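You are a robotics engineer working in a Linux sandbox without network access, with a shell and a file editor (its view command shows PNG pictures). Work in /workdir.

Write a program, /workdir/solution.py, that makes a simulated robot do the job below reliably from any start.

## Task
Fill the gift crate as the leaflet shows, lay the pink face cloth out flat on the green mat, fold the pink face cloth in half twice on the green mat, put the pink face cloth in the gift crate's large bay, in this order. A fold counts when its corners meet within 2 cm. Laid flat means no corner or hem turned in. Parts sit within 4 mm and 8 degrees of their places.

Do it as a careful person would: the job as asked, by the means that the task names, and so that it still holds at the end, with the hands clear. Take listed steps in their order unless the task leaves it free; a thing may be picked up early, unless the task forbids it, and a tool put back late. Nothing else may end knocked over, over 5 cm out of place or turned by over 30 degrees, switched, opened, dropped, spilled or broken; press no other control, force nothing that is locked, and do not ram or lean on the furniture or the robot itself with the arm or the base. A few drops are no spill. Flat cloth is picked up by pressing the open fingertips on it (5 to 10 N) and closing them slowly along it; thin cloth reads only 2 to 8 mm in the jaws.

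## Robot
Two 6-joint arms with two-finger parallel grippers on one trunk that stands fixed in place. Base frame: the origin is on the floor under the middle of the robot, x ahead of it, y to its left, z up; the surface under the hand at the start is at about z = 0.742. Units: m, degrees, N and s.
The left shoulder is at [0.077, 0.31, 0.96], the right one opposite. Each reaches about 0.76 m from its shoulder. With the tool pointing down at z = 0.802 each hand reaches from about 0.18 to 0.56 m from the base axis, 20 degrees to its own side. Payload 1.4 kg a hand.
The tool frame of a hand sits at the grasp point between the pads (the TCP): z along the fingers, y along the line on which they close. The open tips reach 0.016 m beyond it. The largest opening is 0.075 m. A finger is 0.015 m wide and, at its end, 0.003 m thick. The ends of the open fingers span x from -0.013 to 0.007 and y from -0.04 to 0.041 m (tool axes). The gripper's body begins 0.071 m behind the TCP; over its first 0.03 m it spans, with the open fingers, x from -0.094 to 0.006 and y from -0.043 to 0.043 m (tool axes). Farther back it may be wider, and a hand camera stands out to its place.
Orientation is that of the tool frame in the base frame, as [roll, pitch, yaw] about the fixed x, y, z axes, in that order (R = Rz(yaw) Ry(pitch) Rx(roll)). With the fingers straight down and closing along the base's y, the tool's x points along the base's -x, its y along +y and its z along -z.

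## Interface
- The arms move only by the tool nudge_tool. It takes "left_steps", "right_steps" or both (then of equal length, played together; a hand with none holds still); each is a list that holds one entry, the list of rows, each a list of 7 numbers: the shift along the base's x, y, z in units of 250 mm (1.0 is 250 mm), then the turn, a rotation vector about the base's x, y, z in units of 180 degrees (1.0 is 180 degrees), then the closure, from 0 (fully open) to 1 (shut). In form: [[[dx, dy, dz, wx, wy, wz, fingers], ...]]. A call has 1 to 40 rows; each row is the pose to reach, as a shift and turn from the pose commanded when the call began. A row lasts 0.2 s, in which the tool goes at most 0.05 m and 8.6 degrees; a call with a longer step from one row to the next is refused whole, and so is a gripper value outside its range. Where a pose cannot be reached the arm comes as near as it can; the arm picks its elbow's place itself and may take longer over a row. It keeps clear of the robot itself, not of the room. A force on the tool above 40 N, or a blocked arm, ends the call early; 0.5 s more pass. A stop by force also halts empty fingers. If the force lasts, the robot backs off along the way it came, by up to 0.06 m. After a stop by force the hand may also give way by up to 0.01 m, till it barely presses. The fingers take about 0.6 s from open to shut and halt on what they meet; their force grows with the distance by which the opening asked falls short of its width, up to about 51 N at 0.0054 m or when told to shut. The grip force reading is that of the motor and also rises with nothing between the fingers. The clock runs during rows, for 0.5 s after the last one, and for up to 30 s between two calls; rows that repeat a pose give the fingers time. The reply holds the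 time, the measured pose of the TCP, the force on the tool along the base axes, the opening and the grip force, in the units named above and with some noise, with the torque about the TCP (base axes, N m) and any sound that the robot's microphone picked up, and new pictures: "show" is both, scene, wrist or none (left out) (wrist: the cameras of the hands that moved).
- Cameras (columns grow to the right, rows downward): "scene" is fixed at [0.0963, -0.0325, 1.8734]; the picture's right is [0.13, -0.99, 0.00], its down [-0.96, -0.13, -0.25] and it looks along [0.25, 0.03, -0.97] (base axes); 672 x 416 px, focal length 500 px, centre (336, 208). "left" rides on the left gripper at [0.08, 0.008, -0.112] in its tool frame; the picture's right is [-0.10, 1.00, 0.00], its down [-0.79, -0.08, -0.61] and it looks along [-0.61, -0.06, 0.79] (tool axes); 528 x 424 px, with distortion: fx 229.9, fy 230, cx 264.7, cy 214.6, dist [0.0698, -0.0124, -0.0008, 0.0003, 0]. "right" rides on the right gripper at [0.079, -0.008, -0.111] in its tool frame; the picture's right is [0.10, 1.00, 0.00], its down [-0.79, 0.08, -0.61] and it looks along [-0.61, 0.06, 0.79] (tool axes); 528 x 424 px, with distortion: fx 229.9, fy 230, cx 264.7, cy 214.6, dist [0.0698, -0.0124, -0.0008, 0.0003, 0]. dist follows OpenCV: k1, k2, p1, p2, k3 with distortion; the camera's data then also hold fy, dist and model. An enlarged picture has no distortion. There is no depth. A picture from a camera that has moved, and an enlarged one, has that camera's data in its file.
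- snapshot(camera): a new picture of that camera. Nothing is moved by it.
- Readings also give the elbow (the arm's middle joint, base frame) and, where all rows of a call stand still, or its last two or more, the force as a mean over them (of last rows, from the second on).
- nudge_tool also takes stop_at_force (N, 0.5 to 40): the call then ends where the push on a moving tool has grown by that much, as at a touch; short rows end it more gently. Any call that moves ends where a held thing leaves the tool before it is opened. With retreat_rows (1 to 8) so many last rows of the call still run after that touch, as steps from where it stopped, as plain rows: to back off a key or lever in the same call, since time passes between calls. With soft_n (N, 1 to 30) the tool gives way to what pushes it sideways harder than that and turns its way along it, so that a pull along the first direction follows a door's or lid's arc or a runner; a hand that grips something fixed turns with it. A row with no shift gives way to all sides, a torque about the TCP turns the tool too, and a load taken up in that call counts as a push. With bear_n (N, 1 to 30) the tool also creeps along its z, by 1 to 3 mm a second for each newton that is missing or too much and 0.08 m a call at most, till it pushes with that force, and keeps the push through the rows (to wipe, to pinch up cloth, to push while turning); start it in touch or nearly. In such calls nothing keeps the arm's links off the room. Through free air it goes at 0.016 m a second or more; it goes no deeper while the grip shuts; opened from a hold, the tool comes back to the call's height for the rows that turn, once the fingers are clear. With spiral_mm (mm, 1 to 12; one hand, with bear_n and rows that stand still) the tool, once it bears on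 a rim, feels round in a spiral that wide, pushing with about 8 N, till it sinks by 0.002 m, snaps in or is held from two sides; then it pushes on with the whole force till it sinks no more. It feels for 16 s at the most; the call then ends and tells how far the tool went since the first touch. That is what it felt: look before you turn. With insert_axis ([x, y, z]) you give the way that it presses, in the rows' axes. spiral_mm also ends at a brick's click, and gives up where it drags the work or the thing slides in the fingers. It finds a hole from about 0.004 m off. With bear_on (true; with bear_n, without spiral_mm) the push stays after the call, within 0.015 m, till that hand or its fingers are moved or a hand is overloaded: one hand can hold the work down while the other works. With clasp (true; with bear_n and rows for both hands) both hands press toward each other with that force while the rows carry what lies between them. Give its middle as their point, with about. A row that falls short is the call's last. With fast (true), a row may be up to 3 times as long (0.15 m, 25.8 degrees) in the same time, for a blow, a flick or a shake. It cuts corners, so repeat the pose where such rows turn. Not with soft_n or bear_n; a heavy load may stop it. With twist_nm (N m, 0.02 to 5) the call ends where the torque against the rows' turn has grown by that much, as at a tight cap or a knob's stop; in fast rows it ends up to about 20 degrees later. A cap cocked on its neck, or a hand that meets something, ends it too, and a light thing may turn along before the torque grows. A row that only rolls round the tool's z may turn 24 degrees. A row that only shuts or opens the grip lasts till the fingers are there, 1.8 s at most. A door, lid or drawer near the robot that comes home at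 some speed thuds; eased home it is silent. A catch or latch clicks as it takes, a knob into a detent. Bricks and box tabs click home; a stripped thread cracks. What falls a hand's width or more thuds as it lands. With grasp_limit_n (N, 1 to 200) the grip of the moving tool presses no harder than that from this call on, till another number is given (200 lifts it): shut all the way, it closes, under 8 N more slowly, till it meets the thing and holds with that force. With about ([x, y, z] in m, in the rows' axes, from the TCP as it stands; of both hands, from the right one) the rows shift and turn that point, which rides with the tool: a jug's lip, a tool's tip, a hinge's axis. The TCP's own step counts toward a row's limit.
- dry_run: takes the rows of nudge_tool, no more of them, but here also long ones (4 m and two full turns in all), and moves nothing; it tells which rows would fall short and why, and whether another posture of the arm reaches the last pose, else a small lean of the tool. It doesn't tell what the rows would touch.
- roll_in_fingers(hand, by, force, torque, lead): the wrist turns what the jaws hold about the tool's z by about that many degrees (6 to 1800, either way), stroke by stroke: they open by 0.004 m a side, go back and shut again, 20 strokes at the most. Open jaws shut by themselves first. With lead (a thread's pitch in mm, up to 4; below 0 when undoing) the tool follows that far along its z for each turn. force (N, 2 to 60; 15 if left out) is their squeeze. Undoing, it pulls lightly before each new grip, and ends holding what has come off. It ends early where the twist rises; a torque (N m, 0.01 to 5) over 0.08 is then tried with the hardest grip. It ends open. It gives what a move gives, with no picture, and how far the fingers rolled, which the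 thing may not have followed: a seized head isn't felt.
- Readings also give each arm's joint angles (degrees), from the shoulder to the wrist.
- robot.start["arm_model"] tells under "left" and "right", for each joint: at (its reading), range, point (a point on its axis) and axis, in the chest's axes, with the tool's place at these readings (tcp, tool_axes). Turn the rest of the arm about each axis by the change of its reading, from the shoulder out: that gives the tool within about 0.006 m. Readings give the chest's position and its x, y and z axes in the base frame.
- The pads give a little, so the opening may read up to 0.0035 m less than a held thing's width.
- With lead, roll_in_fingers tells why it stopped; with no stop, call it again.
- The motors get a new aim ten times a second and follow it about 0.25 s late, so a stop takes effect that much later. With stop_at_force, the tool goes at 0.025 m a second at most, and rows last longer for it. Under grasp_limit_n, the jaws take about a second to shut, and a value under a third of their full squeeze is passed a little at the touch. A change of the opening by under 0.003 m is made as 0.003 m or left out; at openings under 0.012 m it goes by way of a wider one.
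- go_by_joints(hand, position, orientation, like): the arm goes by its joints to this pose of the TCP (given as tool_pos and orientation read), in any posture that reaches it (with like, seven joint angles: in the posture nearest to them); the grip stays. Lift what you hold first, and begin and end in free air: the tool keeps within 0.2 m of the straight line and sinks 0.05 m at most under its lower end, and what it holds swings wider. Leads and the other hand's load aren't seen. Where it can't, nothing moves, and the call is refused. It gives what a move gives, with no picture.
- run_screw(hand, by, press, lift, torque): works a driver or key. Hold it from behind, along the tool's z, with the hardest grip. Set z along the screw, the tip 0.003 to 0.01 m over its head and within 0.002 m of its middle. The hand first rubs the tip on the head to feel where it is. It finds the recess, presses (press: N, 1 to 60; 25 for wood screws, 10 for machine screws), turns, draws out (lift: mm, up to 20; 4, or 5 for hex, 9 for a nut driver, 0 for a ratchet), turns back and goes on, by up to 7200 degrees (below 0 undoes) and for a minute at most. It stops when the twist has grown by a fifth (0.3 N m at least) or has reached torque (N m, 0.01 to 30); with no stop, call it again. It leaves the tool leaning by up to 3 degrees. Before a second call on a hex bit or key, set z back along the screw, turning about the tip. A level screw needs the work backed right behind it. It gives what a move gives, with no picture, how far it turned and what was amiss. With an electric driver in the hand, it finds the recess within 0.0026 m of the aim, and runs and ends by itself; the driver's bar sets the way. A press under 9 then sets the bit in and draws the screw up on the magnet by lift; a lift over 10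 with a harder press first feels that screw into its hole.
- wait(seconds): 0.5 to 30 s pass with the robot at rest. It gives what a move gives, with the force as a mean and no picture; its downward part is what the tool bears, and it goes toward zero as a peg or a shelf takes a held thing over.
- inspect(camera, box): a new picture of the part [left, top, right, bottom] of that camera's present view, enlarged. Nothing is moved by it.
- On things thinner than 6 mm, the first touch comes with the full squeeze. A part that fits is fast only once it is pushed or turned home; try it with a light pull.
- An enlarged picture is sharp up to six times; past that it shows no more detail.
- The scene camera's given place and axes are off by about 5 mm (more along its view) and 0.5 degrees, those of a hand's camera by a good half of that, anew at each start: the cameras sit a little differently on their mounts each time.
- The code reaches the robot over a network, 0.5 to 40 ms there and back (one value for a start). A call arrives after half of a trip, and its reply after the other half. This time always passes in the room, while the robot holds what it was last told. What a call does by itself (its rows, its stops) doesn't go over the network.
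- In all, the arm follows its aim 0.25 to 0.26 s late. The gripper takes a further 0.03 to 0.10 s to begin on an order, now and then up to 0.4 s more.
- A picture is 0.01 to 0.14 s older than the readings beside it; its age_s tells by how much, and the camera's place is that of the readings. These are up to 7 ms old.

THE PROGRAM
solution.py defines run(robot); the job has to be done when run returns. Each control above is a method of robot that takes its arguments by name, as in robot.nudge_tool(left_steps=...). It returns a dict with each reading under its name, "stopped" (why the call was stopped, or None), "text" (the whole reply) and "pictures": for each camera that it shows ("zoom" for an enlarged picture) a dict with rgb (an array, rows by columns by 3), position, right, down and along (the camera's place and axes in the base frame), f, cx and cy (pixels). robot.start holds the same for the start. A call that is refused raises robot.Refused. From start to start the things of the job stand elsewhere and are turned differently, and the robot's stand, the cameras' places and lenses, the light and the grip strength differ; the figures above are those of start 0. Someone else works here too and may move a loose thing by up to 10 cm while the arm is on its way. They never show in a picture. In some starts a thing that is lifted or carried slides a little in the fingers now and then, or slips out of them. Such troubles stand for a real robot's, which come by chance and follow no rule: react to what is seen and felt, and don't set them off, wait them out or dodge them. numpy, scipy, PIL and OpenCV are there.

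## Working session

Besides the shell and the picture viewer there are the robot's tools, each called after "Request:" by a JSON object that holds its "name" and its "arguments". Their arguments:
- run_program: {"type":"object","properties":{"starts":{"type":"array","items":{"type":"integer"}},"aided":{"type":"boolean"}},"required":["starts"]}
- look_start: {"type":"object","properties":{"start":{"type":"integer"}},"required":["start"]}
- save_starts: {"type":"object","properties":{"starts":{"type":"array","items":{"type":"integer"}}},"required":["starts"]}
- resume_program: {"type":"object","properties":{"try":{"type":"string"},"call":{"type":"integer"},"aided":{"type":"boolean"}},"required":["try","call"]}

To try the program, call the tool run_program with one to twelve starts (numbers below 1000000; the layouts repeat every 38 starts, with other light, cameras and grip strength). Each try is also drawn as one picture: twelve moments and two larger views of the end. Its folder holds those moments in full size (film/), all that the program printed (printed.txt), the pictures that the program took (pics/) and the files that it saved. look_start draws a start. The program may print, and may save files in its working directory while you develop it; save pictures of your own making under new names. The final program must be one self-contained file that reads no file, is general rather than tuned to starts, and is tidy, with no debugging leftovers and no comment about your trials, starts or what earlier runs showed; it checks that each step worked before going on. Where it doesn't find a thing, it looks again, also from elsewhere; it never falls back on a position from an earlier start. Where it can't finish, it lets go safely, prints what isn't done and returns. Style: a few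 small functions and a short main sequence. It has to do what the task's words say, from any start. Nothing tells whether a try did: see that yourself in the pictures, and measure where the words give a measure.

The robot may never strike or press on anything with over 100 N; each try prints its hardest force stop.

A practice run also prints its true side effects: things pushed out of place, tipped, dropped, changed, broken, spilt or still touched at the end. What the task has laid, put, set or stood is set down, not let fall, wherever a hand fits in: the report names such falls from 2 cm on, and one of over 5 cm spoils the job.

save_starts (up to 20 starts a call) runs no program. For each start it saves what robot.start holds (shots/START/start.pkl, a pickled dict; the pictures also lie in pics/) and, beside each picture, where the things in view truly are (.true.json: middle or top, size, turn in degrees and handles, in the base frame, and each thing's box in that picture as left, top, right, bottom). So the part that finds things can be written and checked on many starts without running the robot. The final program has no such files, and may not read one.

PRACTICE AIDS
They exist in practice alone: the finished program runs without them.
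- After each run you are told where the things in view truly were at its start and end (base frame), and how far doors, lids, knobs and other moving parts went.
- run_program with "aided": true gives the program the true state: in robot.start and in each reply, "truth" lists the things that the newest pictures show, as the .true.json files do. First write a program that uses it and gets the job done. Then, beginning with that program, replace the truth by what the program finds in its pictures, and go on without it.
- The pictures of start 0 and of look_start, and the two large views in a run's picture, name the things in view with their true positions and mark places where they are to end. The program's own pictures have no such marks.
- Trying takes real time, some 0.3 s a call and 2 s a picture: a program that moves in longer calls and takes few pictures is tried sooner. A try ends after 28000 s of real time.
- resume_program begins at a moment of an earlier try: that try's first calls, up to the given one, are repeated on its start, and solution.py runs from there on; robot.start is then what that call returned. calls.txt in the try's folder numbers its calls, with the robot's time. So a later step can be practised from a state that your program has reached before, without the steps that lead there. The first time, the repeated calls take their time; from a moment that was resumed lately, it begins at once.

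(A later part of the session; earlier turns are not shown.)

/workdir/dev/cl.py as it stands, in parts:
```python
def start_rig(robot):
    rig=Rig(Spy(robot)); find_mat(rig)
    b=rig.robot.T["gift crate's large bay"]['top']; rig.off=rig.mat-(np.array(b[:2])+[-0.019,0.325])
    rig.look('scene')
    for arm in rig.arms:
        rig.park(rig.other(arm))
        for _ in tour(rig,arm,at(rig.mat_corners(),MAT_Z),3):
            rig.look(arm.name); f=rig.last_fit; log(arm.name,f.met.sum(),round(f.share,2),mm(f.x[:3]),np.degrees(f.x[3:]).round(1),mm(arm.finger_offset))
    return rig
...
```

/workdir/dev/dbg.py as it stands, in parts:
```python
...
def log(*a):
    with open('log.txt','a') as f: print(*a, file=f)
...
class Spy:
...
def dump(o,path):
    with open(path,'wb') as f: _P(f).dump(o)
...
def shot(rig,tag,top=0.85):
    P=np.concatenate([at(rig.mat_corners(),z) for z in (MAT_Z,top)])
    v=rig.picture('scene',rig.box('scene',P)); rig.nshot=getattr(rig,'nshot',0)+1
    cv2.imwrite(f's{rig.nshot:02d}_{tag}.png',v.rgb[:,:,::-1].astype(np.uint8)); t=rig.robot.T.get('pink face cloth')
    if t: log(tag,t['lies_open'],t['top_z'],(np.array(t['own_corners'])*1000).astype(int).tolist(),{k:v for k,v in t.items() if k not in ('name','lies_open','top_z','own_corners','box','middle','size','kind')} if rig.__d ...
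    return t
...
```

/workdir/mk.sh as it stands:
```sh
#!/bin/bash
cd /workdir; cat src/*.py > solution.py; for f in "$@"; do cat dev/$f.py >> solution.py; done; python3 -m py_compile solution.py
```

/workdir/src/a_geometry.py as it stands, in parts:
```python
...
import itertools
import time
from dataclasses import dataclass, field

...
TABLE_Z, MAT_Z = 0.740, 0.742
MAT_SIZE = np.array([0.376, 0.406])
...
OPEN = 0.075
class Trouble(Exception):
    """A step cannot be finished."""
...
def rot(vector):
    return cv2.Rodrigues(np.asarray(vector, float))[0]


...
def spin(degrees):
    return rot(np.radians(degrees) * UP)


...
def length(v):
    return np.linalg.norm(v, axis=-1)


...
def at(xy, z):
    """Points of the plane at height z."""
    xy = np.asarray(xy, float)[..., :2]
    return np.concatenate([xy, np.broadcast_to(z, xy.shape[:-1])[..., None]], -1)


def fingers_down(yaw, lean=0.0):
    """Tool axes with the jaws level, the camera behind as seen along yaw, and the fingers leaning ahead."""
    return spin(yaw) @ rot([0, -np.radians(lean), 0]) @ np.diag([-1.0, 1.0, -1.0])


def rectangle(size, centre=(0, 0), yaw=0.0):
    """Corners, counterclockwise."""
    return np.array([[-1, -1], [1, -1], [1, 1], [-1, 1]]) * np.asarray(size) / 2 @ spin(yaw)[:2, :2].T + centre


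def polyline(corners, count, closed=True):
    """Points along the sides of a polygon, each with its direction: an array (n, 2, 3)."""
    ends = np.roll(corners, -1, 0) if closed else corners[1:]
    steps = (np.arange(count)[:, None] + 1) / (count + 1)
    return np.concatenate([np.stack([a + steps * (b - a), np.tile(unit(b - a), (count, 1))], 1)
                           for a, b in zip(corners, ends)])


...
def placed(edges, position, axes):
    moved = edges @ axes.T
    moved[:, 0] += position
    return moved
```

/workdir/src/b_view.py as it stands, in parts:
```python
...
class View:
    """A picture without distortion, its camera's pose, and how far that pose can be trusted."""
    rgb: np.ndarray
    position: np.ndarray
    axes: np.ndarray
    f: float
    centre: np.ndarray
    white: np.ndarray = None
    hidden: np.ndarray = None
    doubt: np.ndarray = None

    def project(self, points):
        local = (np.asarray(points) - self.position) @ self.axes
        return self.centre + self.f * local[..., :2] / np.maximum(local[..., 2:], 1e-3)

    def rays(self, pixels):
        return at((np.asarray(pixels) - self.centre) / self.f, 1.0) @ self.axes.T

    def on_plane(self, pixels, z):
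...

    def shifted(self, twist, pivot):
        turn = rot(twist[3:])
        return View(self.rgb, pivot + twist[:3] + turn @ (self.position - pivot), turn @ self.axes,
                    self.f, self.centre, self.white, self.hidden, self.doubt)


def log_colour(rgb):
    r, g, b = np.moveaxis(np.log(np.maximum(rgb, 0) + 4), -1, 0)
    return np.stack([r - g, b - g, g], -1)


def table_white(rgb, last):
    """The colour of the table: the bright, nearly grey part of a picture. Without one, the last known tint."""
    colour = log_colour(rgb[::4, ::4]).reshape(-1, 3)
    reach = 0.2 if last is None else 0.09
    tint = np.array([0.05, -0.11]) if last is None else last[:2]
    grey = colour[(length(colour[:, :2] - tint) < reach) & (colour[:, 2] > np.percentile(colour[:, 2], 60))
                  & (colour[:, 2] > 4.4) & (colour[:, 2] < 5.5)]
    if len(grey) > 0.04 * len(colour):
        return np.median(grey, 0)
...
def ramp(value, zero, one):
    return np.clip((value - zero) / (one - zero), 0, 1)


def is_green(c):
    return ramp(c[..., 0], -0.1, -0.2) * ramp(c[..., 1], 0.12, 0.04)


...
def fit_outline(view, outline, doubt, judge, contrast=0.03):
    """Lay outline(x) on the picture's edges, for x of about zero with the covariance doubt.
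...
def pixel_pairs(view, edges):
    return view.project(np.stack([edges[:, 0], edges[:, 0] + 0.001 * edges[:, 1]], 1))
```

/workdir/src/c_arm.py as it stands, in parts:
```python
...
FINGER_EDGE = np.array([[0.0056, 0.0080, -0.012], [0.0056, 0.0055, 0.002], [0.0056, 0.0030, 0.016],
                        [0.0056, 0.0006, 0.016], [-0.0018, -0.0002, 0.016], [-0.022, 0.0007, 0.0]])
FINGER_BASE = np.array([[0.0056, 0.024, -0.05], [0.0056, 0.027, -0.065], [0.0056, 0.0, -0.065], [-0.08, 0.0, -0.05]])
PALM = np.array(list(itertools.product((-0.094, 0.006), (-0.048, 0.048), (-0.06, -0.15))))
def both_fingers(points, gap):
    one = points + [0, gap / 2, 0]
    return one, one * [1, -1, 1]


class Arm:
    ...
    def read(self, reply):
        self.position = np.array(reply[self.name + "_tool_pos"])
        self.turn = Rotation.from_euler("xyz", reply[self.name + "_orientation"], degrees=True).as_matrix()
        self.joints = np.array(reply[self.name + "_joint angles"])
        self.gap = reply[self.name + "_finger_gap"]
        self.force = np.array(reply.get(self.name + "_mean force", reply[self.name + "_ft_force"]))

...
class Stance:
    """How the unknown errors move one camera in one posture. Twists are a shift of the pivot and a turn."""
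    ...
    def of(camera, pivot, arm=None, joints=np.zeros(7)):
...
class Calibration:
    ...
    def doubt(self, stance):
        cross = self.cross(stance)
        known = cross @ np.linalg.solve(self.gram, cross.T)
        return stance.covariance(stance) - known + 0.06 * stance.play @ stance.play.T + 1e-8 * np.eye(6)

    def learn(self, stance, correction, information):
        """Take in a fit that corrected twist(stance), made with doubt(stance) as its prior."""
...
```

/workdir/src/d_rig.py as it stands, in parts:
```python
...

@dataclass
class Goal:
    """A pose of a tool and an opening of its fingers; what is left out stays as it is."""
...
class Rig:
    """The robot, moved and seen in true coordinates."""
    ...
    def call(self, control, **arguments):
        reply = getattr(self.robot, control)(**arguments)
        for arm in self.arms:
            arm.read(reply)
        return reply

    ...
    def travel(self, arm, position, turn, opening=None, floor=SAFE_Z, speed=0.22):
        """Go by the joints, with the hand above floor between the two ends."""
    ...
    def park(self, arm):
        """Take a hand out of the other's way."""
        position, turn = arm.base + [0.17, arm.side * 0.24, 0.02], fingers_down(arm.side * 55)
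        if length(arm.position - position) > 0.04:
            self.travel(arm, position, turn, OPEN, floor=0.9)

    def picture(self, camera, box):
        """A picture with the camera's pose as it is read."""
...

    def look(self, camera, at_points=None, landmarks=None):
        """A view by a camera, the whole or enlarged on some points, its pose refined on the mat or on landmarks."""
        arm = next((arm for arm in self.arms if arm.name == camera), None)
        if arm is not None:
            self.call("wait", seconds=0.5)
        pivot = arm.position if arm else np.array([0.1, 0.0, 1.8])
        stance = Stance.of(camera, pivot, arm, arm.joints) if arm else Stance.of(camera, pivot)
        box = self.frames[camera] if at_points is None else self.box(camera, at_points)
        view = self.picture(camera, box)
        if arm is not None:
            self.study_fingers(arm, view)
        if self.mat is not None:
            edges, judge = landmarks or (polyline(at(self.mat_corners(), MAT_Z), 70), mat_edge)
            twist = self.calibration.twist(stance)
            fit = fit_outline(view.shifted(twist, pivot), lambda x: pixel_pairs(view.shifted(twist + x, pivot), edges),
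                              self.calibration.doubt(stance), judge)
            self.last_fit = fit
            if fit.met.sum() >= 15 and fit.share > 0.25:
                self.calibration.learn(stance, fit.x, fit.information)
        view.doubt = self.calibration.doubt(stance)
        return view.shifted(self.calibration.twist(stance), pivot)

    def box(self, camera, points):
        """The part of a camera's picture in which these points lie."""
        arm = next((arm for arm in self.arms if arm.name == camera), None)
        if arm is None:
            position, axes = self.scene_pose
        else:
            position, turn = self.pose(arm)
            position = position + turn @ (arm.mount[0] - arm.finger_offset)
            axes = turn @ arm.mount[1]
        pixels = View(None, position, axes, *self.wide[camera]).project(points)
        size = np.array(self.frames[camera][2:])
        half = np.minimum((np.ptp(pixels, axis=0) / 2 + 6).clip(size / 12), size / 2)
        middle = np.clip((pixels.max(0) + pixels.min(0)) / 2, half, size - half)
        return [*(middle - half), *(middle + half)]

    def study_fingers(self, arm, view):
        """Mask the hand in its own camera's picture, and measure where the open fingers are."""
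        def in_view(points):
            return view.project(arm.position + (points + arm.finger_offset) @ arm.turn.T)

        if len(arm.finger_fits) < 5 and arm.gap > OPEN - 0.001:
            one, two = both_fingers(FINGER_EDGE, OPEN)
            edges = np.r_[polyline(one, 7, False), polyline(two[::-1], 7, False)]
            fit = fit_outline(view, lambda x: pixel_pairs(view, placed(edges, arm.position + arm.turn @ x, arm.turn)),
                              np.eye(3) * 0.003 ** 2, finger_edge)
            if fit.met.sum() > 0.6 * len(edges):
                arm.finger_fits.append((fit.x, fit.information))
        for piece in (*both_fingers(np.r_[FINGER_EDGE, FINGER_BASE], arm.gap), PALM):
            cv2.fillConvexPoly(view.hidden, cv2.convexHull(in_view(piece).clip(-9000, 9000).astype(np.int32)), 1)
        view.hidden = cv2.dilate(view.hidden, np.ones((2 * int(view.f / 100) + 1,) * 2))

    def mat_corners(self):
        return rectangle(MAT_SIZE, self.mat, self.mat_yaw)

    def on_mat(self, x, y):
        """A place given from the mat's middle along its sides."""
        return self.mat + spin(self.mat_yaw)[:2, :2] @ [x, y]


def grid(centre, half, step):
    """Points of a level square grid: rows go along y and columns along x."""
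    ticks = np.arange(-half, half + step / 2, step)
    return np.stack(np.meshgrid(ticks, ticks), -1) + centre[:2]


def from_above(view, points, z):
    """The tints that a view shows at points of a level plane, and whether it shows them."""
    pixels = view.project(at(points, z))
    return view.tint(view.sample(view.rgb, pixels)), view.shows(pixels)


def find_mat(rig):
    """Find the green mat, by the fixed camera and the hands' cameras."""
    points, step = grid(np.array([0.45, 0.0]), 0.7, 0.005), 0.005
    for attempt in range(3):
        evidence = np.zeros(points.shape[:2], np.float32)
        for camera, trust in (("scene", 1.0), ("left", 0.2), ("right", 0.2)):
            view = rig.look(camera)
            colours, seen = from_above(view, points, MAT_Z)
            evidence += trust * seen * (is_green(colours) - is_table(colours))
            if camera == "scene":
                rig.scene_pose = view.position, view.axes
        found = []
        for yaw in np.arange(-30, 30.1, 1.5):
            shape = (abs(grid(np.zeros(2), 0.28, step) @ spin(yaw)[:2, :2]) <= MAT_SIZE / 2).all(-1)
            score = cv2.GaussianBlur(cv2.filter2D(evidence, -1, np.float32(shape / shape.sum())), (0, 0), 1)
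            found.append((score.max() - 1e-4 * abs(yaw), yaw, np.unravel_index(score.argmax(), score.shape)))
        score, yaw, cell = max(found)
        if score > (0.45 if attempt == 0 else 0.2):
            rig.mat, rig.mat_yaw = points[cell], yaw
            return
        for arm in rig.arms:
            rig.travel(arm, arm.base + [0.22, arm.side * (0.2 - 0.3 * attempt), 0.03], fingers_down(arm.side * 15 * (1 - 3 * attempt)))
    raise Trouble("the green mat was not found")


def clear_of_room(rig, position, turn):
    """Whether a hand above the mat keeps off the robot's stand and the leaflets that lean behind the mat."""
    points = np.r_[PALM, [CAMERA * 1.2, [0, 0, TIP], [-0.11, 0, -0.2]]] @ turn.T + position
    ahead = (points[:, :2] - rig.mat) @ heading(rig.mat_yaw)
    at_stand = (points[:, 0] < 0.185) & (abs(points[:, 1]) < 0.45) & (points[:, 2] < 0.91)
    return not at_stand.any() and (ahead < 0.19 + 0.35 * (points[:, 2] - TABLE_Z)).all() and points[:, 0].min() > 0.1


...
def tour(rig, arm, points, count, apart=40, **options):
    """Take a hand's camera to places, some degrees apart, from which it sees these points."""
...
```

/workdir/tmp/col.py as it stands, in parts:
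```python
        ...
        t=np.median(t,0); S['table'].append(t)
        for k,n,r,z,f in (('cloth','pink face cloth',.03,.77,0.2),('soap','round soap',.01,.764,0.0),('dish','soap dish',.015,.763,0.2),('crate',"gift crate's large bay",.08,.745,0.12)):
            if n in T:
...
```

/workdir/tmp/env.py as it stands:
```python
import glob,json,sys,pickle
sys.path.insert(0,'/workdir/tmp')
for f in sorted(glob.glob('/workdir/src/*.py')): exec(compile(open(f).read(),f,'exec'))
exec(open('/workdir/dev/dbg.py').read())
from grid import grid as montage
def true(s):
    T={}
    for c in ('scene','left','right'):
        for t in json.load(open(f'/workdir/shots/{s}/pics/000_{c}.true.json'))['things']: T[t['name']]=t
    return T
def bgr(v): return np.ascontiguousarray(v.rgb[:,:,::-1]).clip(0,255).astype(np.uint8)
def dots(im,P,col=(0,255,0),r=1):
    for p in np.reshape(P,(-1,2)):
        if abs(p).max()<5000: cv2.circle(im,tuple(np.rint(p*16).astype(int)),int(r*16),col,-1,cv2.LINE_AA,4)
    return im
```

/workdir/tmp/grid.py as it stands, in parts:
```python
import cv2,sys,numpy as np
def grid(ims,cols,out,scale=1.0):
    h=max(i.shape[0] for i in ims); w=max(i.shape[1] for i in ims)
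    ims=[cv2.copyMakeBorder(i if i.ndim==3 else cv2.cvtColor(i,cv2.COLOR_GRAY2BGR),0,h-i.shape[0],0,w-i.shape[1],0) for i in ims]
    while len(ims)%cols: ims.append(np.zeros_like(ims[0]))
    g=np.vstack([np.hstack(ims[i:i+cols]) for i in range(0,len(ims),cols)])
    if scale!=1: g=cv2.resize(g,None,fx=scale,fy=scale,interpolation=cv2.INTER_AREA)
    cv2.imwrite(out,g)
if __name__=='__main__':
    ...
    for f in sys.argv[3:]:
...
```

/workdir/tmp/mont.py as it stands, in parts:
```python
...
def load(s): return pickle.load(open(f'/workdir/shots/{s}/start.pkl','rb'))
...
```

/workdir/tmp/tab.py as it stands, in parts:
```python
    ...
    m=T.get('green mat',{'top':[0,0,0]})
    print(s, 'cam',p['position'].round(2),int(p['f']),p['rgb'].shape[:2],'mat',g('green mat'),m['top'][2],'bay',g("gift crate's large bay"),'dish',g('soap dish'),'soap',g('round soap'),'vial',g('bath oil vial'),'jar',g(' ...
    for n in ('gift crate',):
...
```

View /workdir/tmp/a.png

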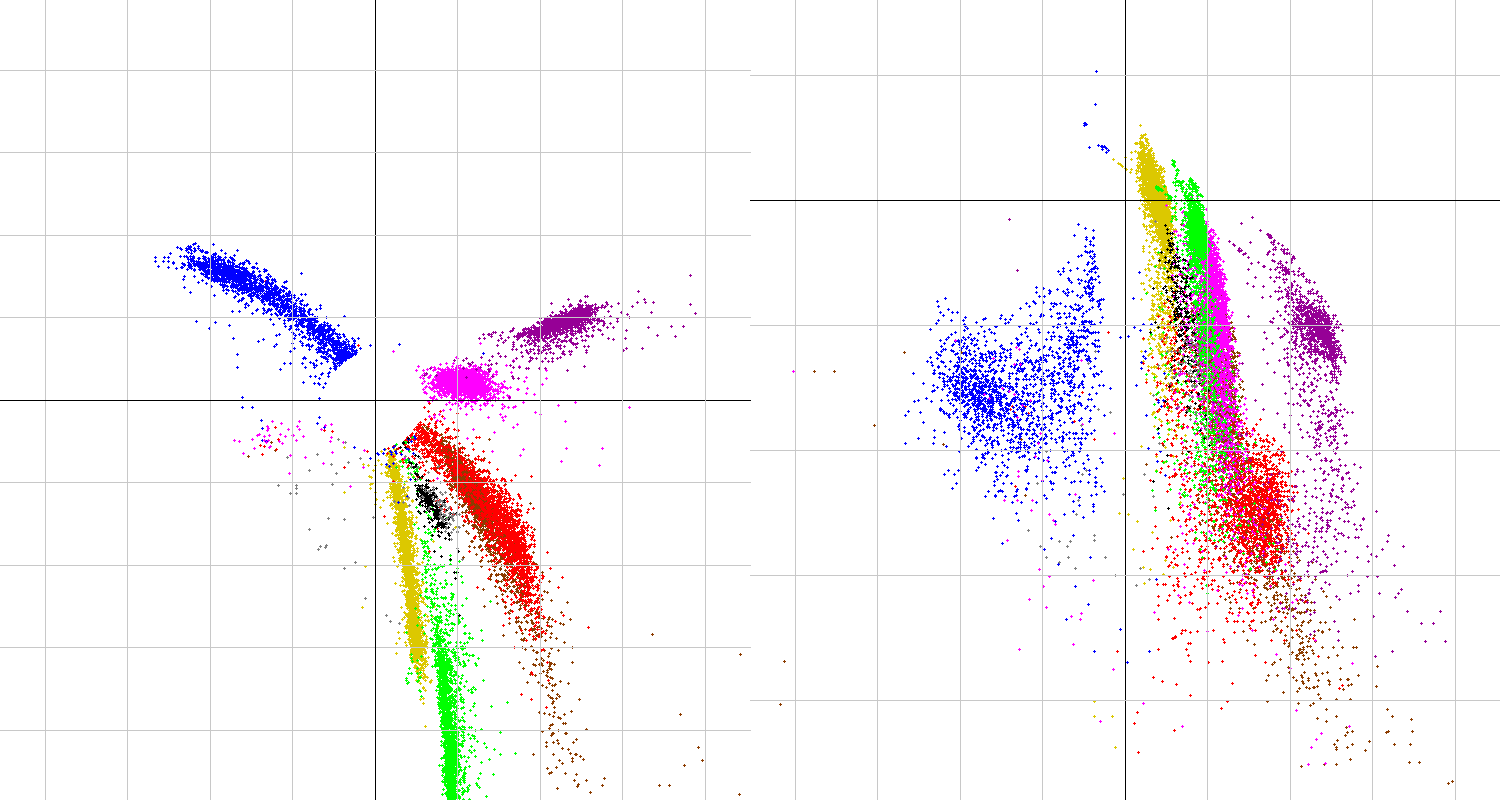

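```bash
cd /workdir; cat > tmp/t.py <<'E'
exec(open('/workdir/tmp/env.py').read())
ims=[]; N={'soap dish':(0,60,140),'round soap':(0,200,220),'bath oil vial':(0,0,255),'salt jar':(255,0,0)}
allp=[]
for s in range(38):
    T=[]
    for c in ('scene','left','right'): T+=json.load(open(f'/workdir/shots/{s}/pics/000_{c}.true.json'))['things']
    im=np.full((200,190,3),255,np.uint8); P=lambda xy:np.int32(np.stack([(0.62-np.asarray(xy)[...,1])*215,(0.95-np.asarray(xy)[...,0])*235],-1))
    mat=np.array(true(s)["gift crate's large bay"]['top'][:2])+[-0.019,0.325]
    cv2.fillConvexPoly(im,P(rectangle(MAT_SIZE,mat)),(170,220,170))
    for t in T:
        if 'own_corners' in t: cv2.fillConvexPoly(im,cv2.convexHull(P(np.array(t['corners']))),(200,170,240))
    for t in T:
        if 'size' in t and 'centre' in t and len(t['size'])==3 and 'own_corners' not in t:
            q=P(rectangle(t['size'][:2],t['centre'][:2],t.get('yaw',0)))
            if t['name'] in N: cv2.fillConvexPoly(im,q,N[t['name']]); allp.append(np.r_[t['centre'][:2],t['centre'][:2]-mat])
            else: cv2.polylines(im,[q],True,(90,90,90))
    cv2.circle(im,tuple(P([0.06,0.3])),3,(0,0,0),-1); cv2.putText(im,str(s),(2,14),0,0.5,(0,0,0)); cv2.rectangle(im,(0,0),(189,199),(0,0,0)); ims.append(im)
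montage(ims,8,'tmp/a.png'); a=np.array(allp); print(np.percentile(a,[0,5,50,95,100],axis=0))
E
python3 tmp/t.py && echo OK
```

```text
[[ 0.196  -0.092  -0.164   0.116 ]
 [ 0.243   0.114  -0.137   0.206 ]
 [ 0.45    0.2245  0.0475  0.2675]
 [ 0.677   0.381   0.272   0.325 ]
 [ 0.756   0.437   0.359   0.388 ]]
OK
```

View /workdir/tmp/a.png

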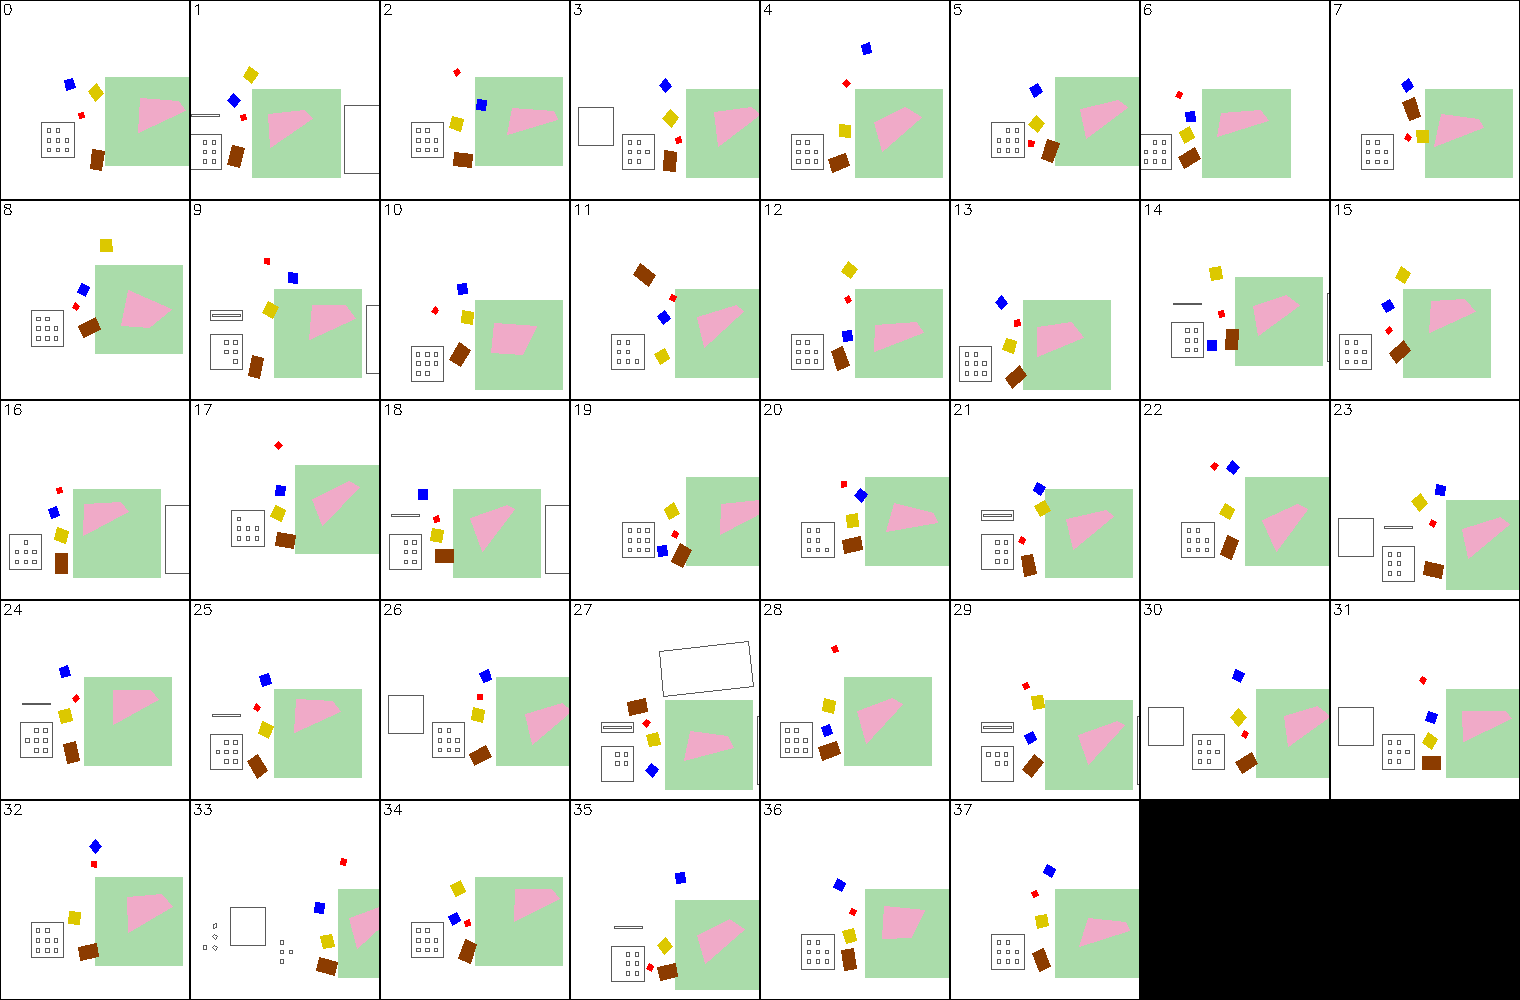

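```bash
cd /workdir; python3 - <<'E'
s=open('src/b_view.py').read()
old=s[s.index('def is_green'):s.index('@dataclass\nclass Fit')]
new='''def has_hue(c, low, high):
    """How surely a tint is coloured, with a hue in this range: 0 is yellowish green, 90 is red, -135 is blue."""
    hue = np.degrees(np.arctan2(c[..., 0], -c[..., 1]))
    return ramp(length(c[..., :2]), 0.1, 0.18) * ramp(hue, low - 3, low + 3) * ramp(hue, high + 3, high - 3)


def is_green(c):
    return ramp(c[..., 0], -0.1, -0.2) * ramp(c[..., 1], 0.12, 0.04)


def is_pink(c):
    return has_hue(c, 76, 125)


def is_yellow(c):
    return has_hue(c, -2, 21)


def is_wood(c):
    return has_hue(c, 20, 40)


def is_brown(c):
    return has_hue(c, 35, 68) * ramp(c[..., 2], -0.25, -0.45)


def is_blue(c):
    return has_hue(c, -170, -112)


def is_black(c):
    return ramp(length(c[..., :2]), 0.3, 0.2) * ramp(c[..., 2], -0.7, -1.0)


def is_table(c):
    return ramp(length(c[..., :2]), 0.16, 0.1) * ramp(c[..., 2], -0.9, -0.6)


def is_ground(c):
    return np.maximum(is_table(c), is_green(c))


'''
s=s.replace(old,new)
s=s.replace('''    def shifted(self, twist, pivot):
        turn = rot(twist[3:])
        return View(self.rgb, pivot + twist[:3] + turn @ (self.position - pivot), turn @ self.axes,
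                    self.f, self.centre, self.white, self.hidden, self.doubt)
''','''    def shifted(self, twist, pivot):
        turn = rot(twist[3:])
        return replace(self, position=pivot + twist[:3] + turn @ (self.position - pivot), axes=turn @ self.axes)

    def covered(self, pieces, margin):
        """A mask of what these convex bodies cover, grown by margin pixels."""
        mask = np.zeros(self.rgb.shape[:2], np.uint8)
        for piece in pieces:
            if ((piece - self.position) @ self.axes[:, 2]).max() > 0:
                cv2.fillConvexPoly(mask, cv2.convexHull(self.project(piece).clip(-9000, 9000).astype(np.int32)), 1)
        return cv2.dilate(mask, disc(margin))

    def without(self, pieces):
        return replace(self, hidden=self.hidden | self.covered(pieces, self.f / 100))


def disc(radius):
    return cv2.getStructuringElement(cv2.MORPH_ELLIPSE, (2 * int(radius) + 1,) * 2)
''')
s=s.replace('''    """A picture without distortion, its camera's pose, and how far that pose can be trusted."""''','''    """A picture without distortion, its camera's pose, the colour of the table, and a mask of what is hidden."""''')
s=s.replace("    doubt: np.ndarray = None\n","")
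open('src/b_view.py','w').write(s)
s=open('src/a_geometry.py').read()
s=s.replace("from dataclasses import dataclass, field","from dataclasses import dataclass, field, replace").replace("import time\n","")
open('src/a_geometry.py','w').write(s)

s=open('src/d_rig.py').read()
old=s[s.index('    def look('):s.index('    def box(')]
new='''    def look(self, camera, at_points=None):
        """A view by a camera, the whole or enlarged on some points, with its pose refined on the mat's edges."""
        arm = next((arm for arm in self.arms if arm.name == camera), None)
        if arm is not None:
            self.call("wait", seconds=0.5)
        pivot = arm.position if arm else np.array([0.1, 0.0, 1.8])
        stance = Stance.of(camera, pivot, arm, arm.joints) if arm else Stance.of(camera, pivot)
        view = self.picture(camera, self.frames[camera] if at_points is None else self.box(camera, at_points))
        if arm is not None:
            view = self.without_hand(arm, view)
        if self.mat is not None:
            edges, twist = polyline(at(self.mat_corners(), MAT_Z), 70), self.calibration.twist(stance)
            fit = fit_outline(view.shifted(twist, pivot), lambda x: pixel_pairs(view.shifted(twist + x, pivot), edges),
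                              self.calibration.doubt(stance), mat_edge)
            if fit.met.sum() >= 15 and fit.share > 0.25:
                self.calibration.learn(stance, fit.x, fit.information)
        return view.shifted(self.calibration.twist(stance), pivot)

'''
s=s.replace(old,new)
old=s[s.index('    def study_fingers('):s.index('    def mat_corners(')]
new='''    def without_hand(self, arm, view):
        """Mask the hand in its own camera's picture, and measure where the open fingers are."""
        if len(arm.finger_fits) < 5 and arm.gap > OPEN - 0.001:
            one, two = both_fingers(FINGER_EDGE, OPEN)
            edges = np.r_[polyline(one, 7, False), polyline(two[::-1], 7, False)]
            fit = fit_outline(view, lambda x: pixel_pairs(view, placed(edges, arm.position + arm.turn @ x, arm.turn)),
                              np.eye(3) * 0.003 ** 2, finger_edge)
            if fit.met.sum() > 0.6 * len(edges):
                arm.finger_fits.append((fit.x, fit.information))
        pieces = (*both_fingers(np.r_[FINGER_EDGE, FINGER_BASE], arm.gap), PALM)
        return view.without([arm.position + (piece + arm.finger_offset) @ arm.turn.T for piece in pieces])

'''
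s=s.replace(old,new)
old=s[s.index('def find_mat('):s.index('def clear_of_room(')]
new='''def best_match(evidence, points, size, yaws, border=0.0, is_round=False):
    """Where a rectangle or a disc best covers the evidence on a grid, with none in its border: score, place, yaw."""
    step, found = points[0, 1, 0] - points[0, 0, 0], []
    around = grid(np.zeros(2), step * np.ceil((length(size) / 2 + border) / step), step)
    for yaw in yaws:
        beyond = length(around) - size[0] / 2 if is_round else (abs(around @ spin(yaw)[:2, :2]) - np.divide(size, 2)).max(-1)
        inside, outside = ramp(beyond, step / 2, -step / 2), (beyond > border / 3) & (beyond < border)
        kernel = np.float32(inside / inside.sum() - outside / max(outside.sum(), 1))
        score = cv2.GaussianBlur(cv2.filter2D(np.float32(evidence), -1, kernel), (0, 0), 0.7)
        found.append((score.max() - 1e-5 * abs(yaw), np.unravel_index(score.argmax(), score.shape), yaw))
    score, cell, yaw = max(found)
    return score, points[cell], yaw


def find_mat(rig):
    """Find the green mat, by the fixed camera and the hands' cameras."""
    points = grid(np.array([0.45, 0.0]), 0.7, 0.005)
    for attempt in range(3):
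        evidence = 0
        for camera, trust in (("scene", 1.0), ("left", 0.2), ("right", 0.2)):
            view = rig.look(camera)
            colours, seen = from_above(view, points, MAT_Z)
            evidence += trust * seen * (is_green(colours) - is_table(colours))
            if camera == "scene":
                rig.scene_pose = view.position, view.axes
        score, place, yaw = best_match(evidence, points, MAT_SIZE, np.arange(-30, 30.1, 1.5))
        if score > (0.45 if attempt == 0 else 0.2):
            rig.mat, rig.mat_yaw = place, yaw
            return
        for arm in rig.arms:
            rig.travel(arm, arm.base + [0.22, arm.side * (0.2 - 0.3 * attempt), 0.03],
                       fingers_down(arm.side * 15 * (1 - 3 * attempt)))
    raise Trouble("the green mat was not found")


'''
s=s.replace(old,new)
open('src/d_rig.py','w').write(s)
E
cat > dev/e12.py <<'E'
def run(robot):
    rig=Rig(Spy(robot)); find_mat(rig); V=[]; L,R=rig.arms
    lane=at([rig.on_mat(x,y) for x in (-0.15,0.05,0.3) for y in (0.15,0.36)]+[rig.on_mat(x,0) for x in (-0.15,0.15)],MAT_Z)
    side=at([rig.on_mat(x,y) for x in (-0.17,0.15) for y in (0.15,-0.2,-0.42)],MAT_Z)
    rig.park(R)
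    for _ in tour(rig,L,lane,4,apart=35): V.append(('left',rig.look('left'),L.joints.copy()))
    rig.park(L)
    for _ in tour(rig,R,side,3): V.append(('right',rig.look('right'),R.joints.copy()))
    rig.park(R)
    V.append(('scene',rig.look('scene',np.r_[lane,side]),None))
    for t in V: t[1].rgb=t[1].rgb.astype(np.uint8)
    dump((rig,V),'survey.pkl'); log('calls',rig.robot.n,rig.robot.clock)
E
./mk.sh dbg e12
```

```text
(no output)
```

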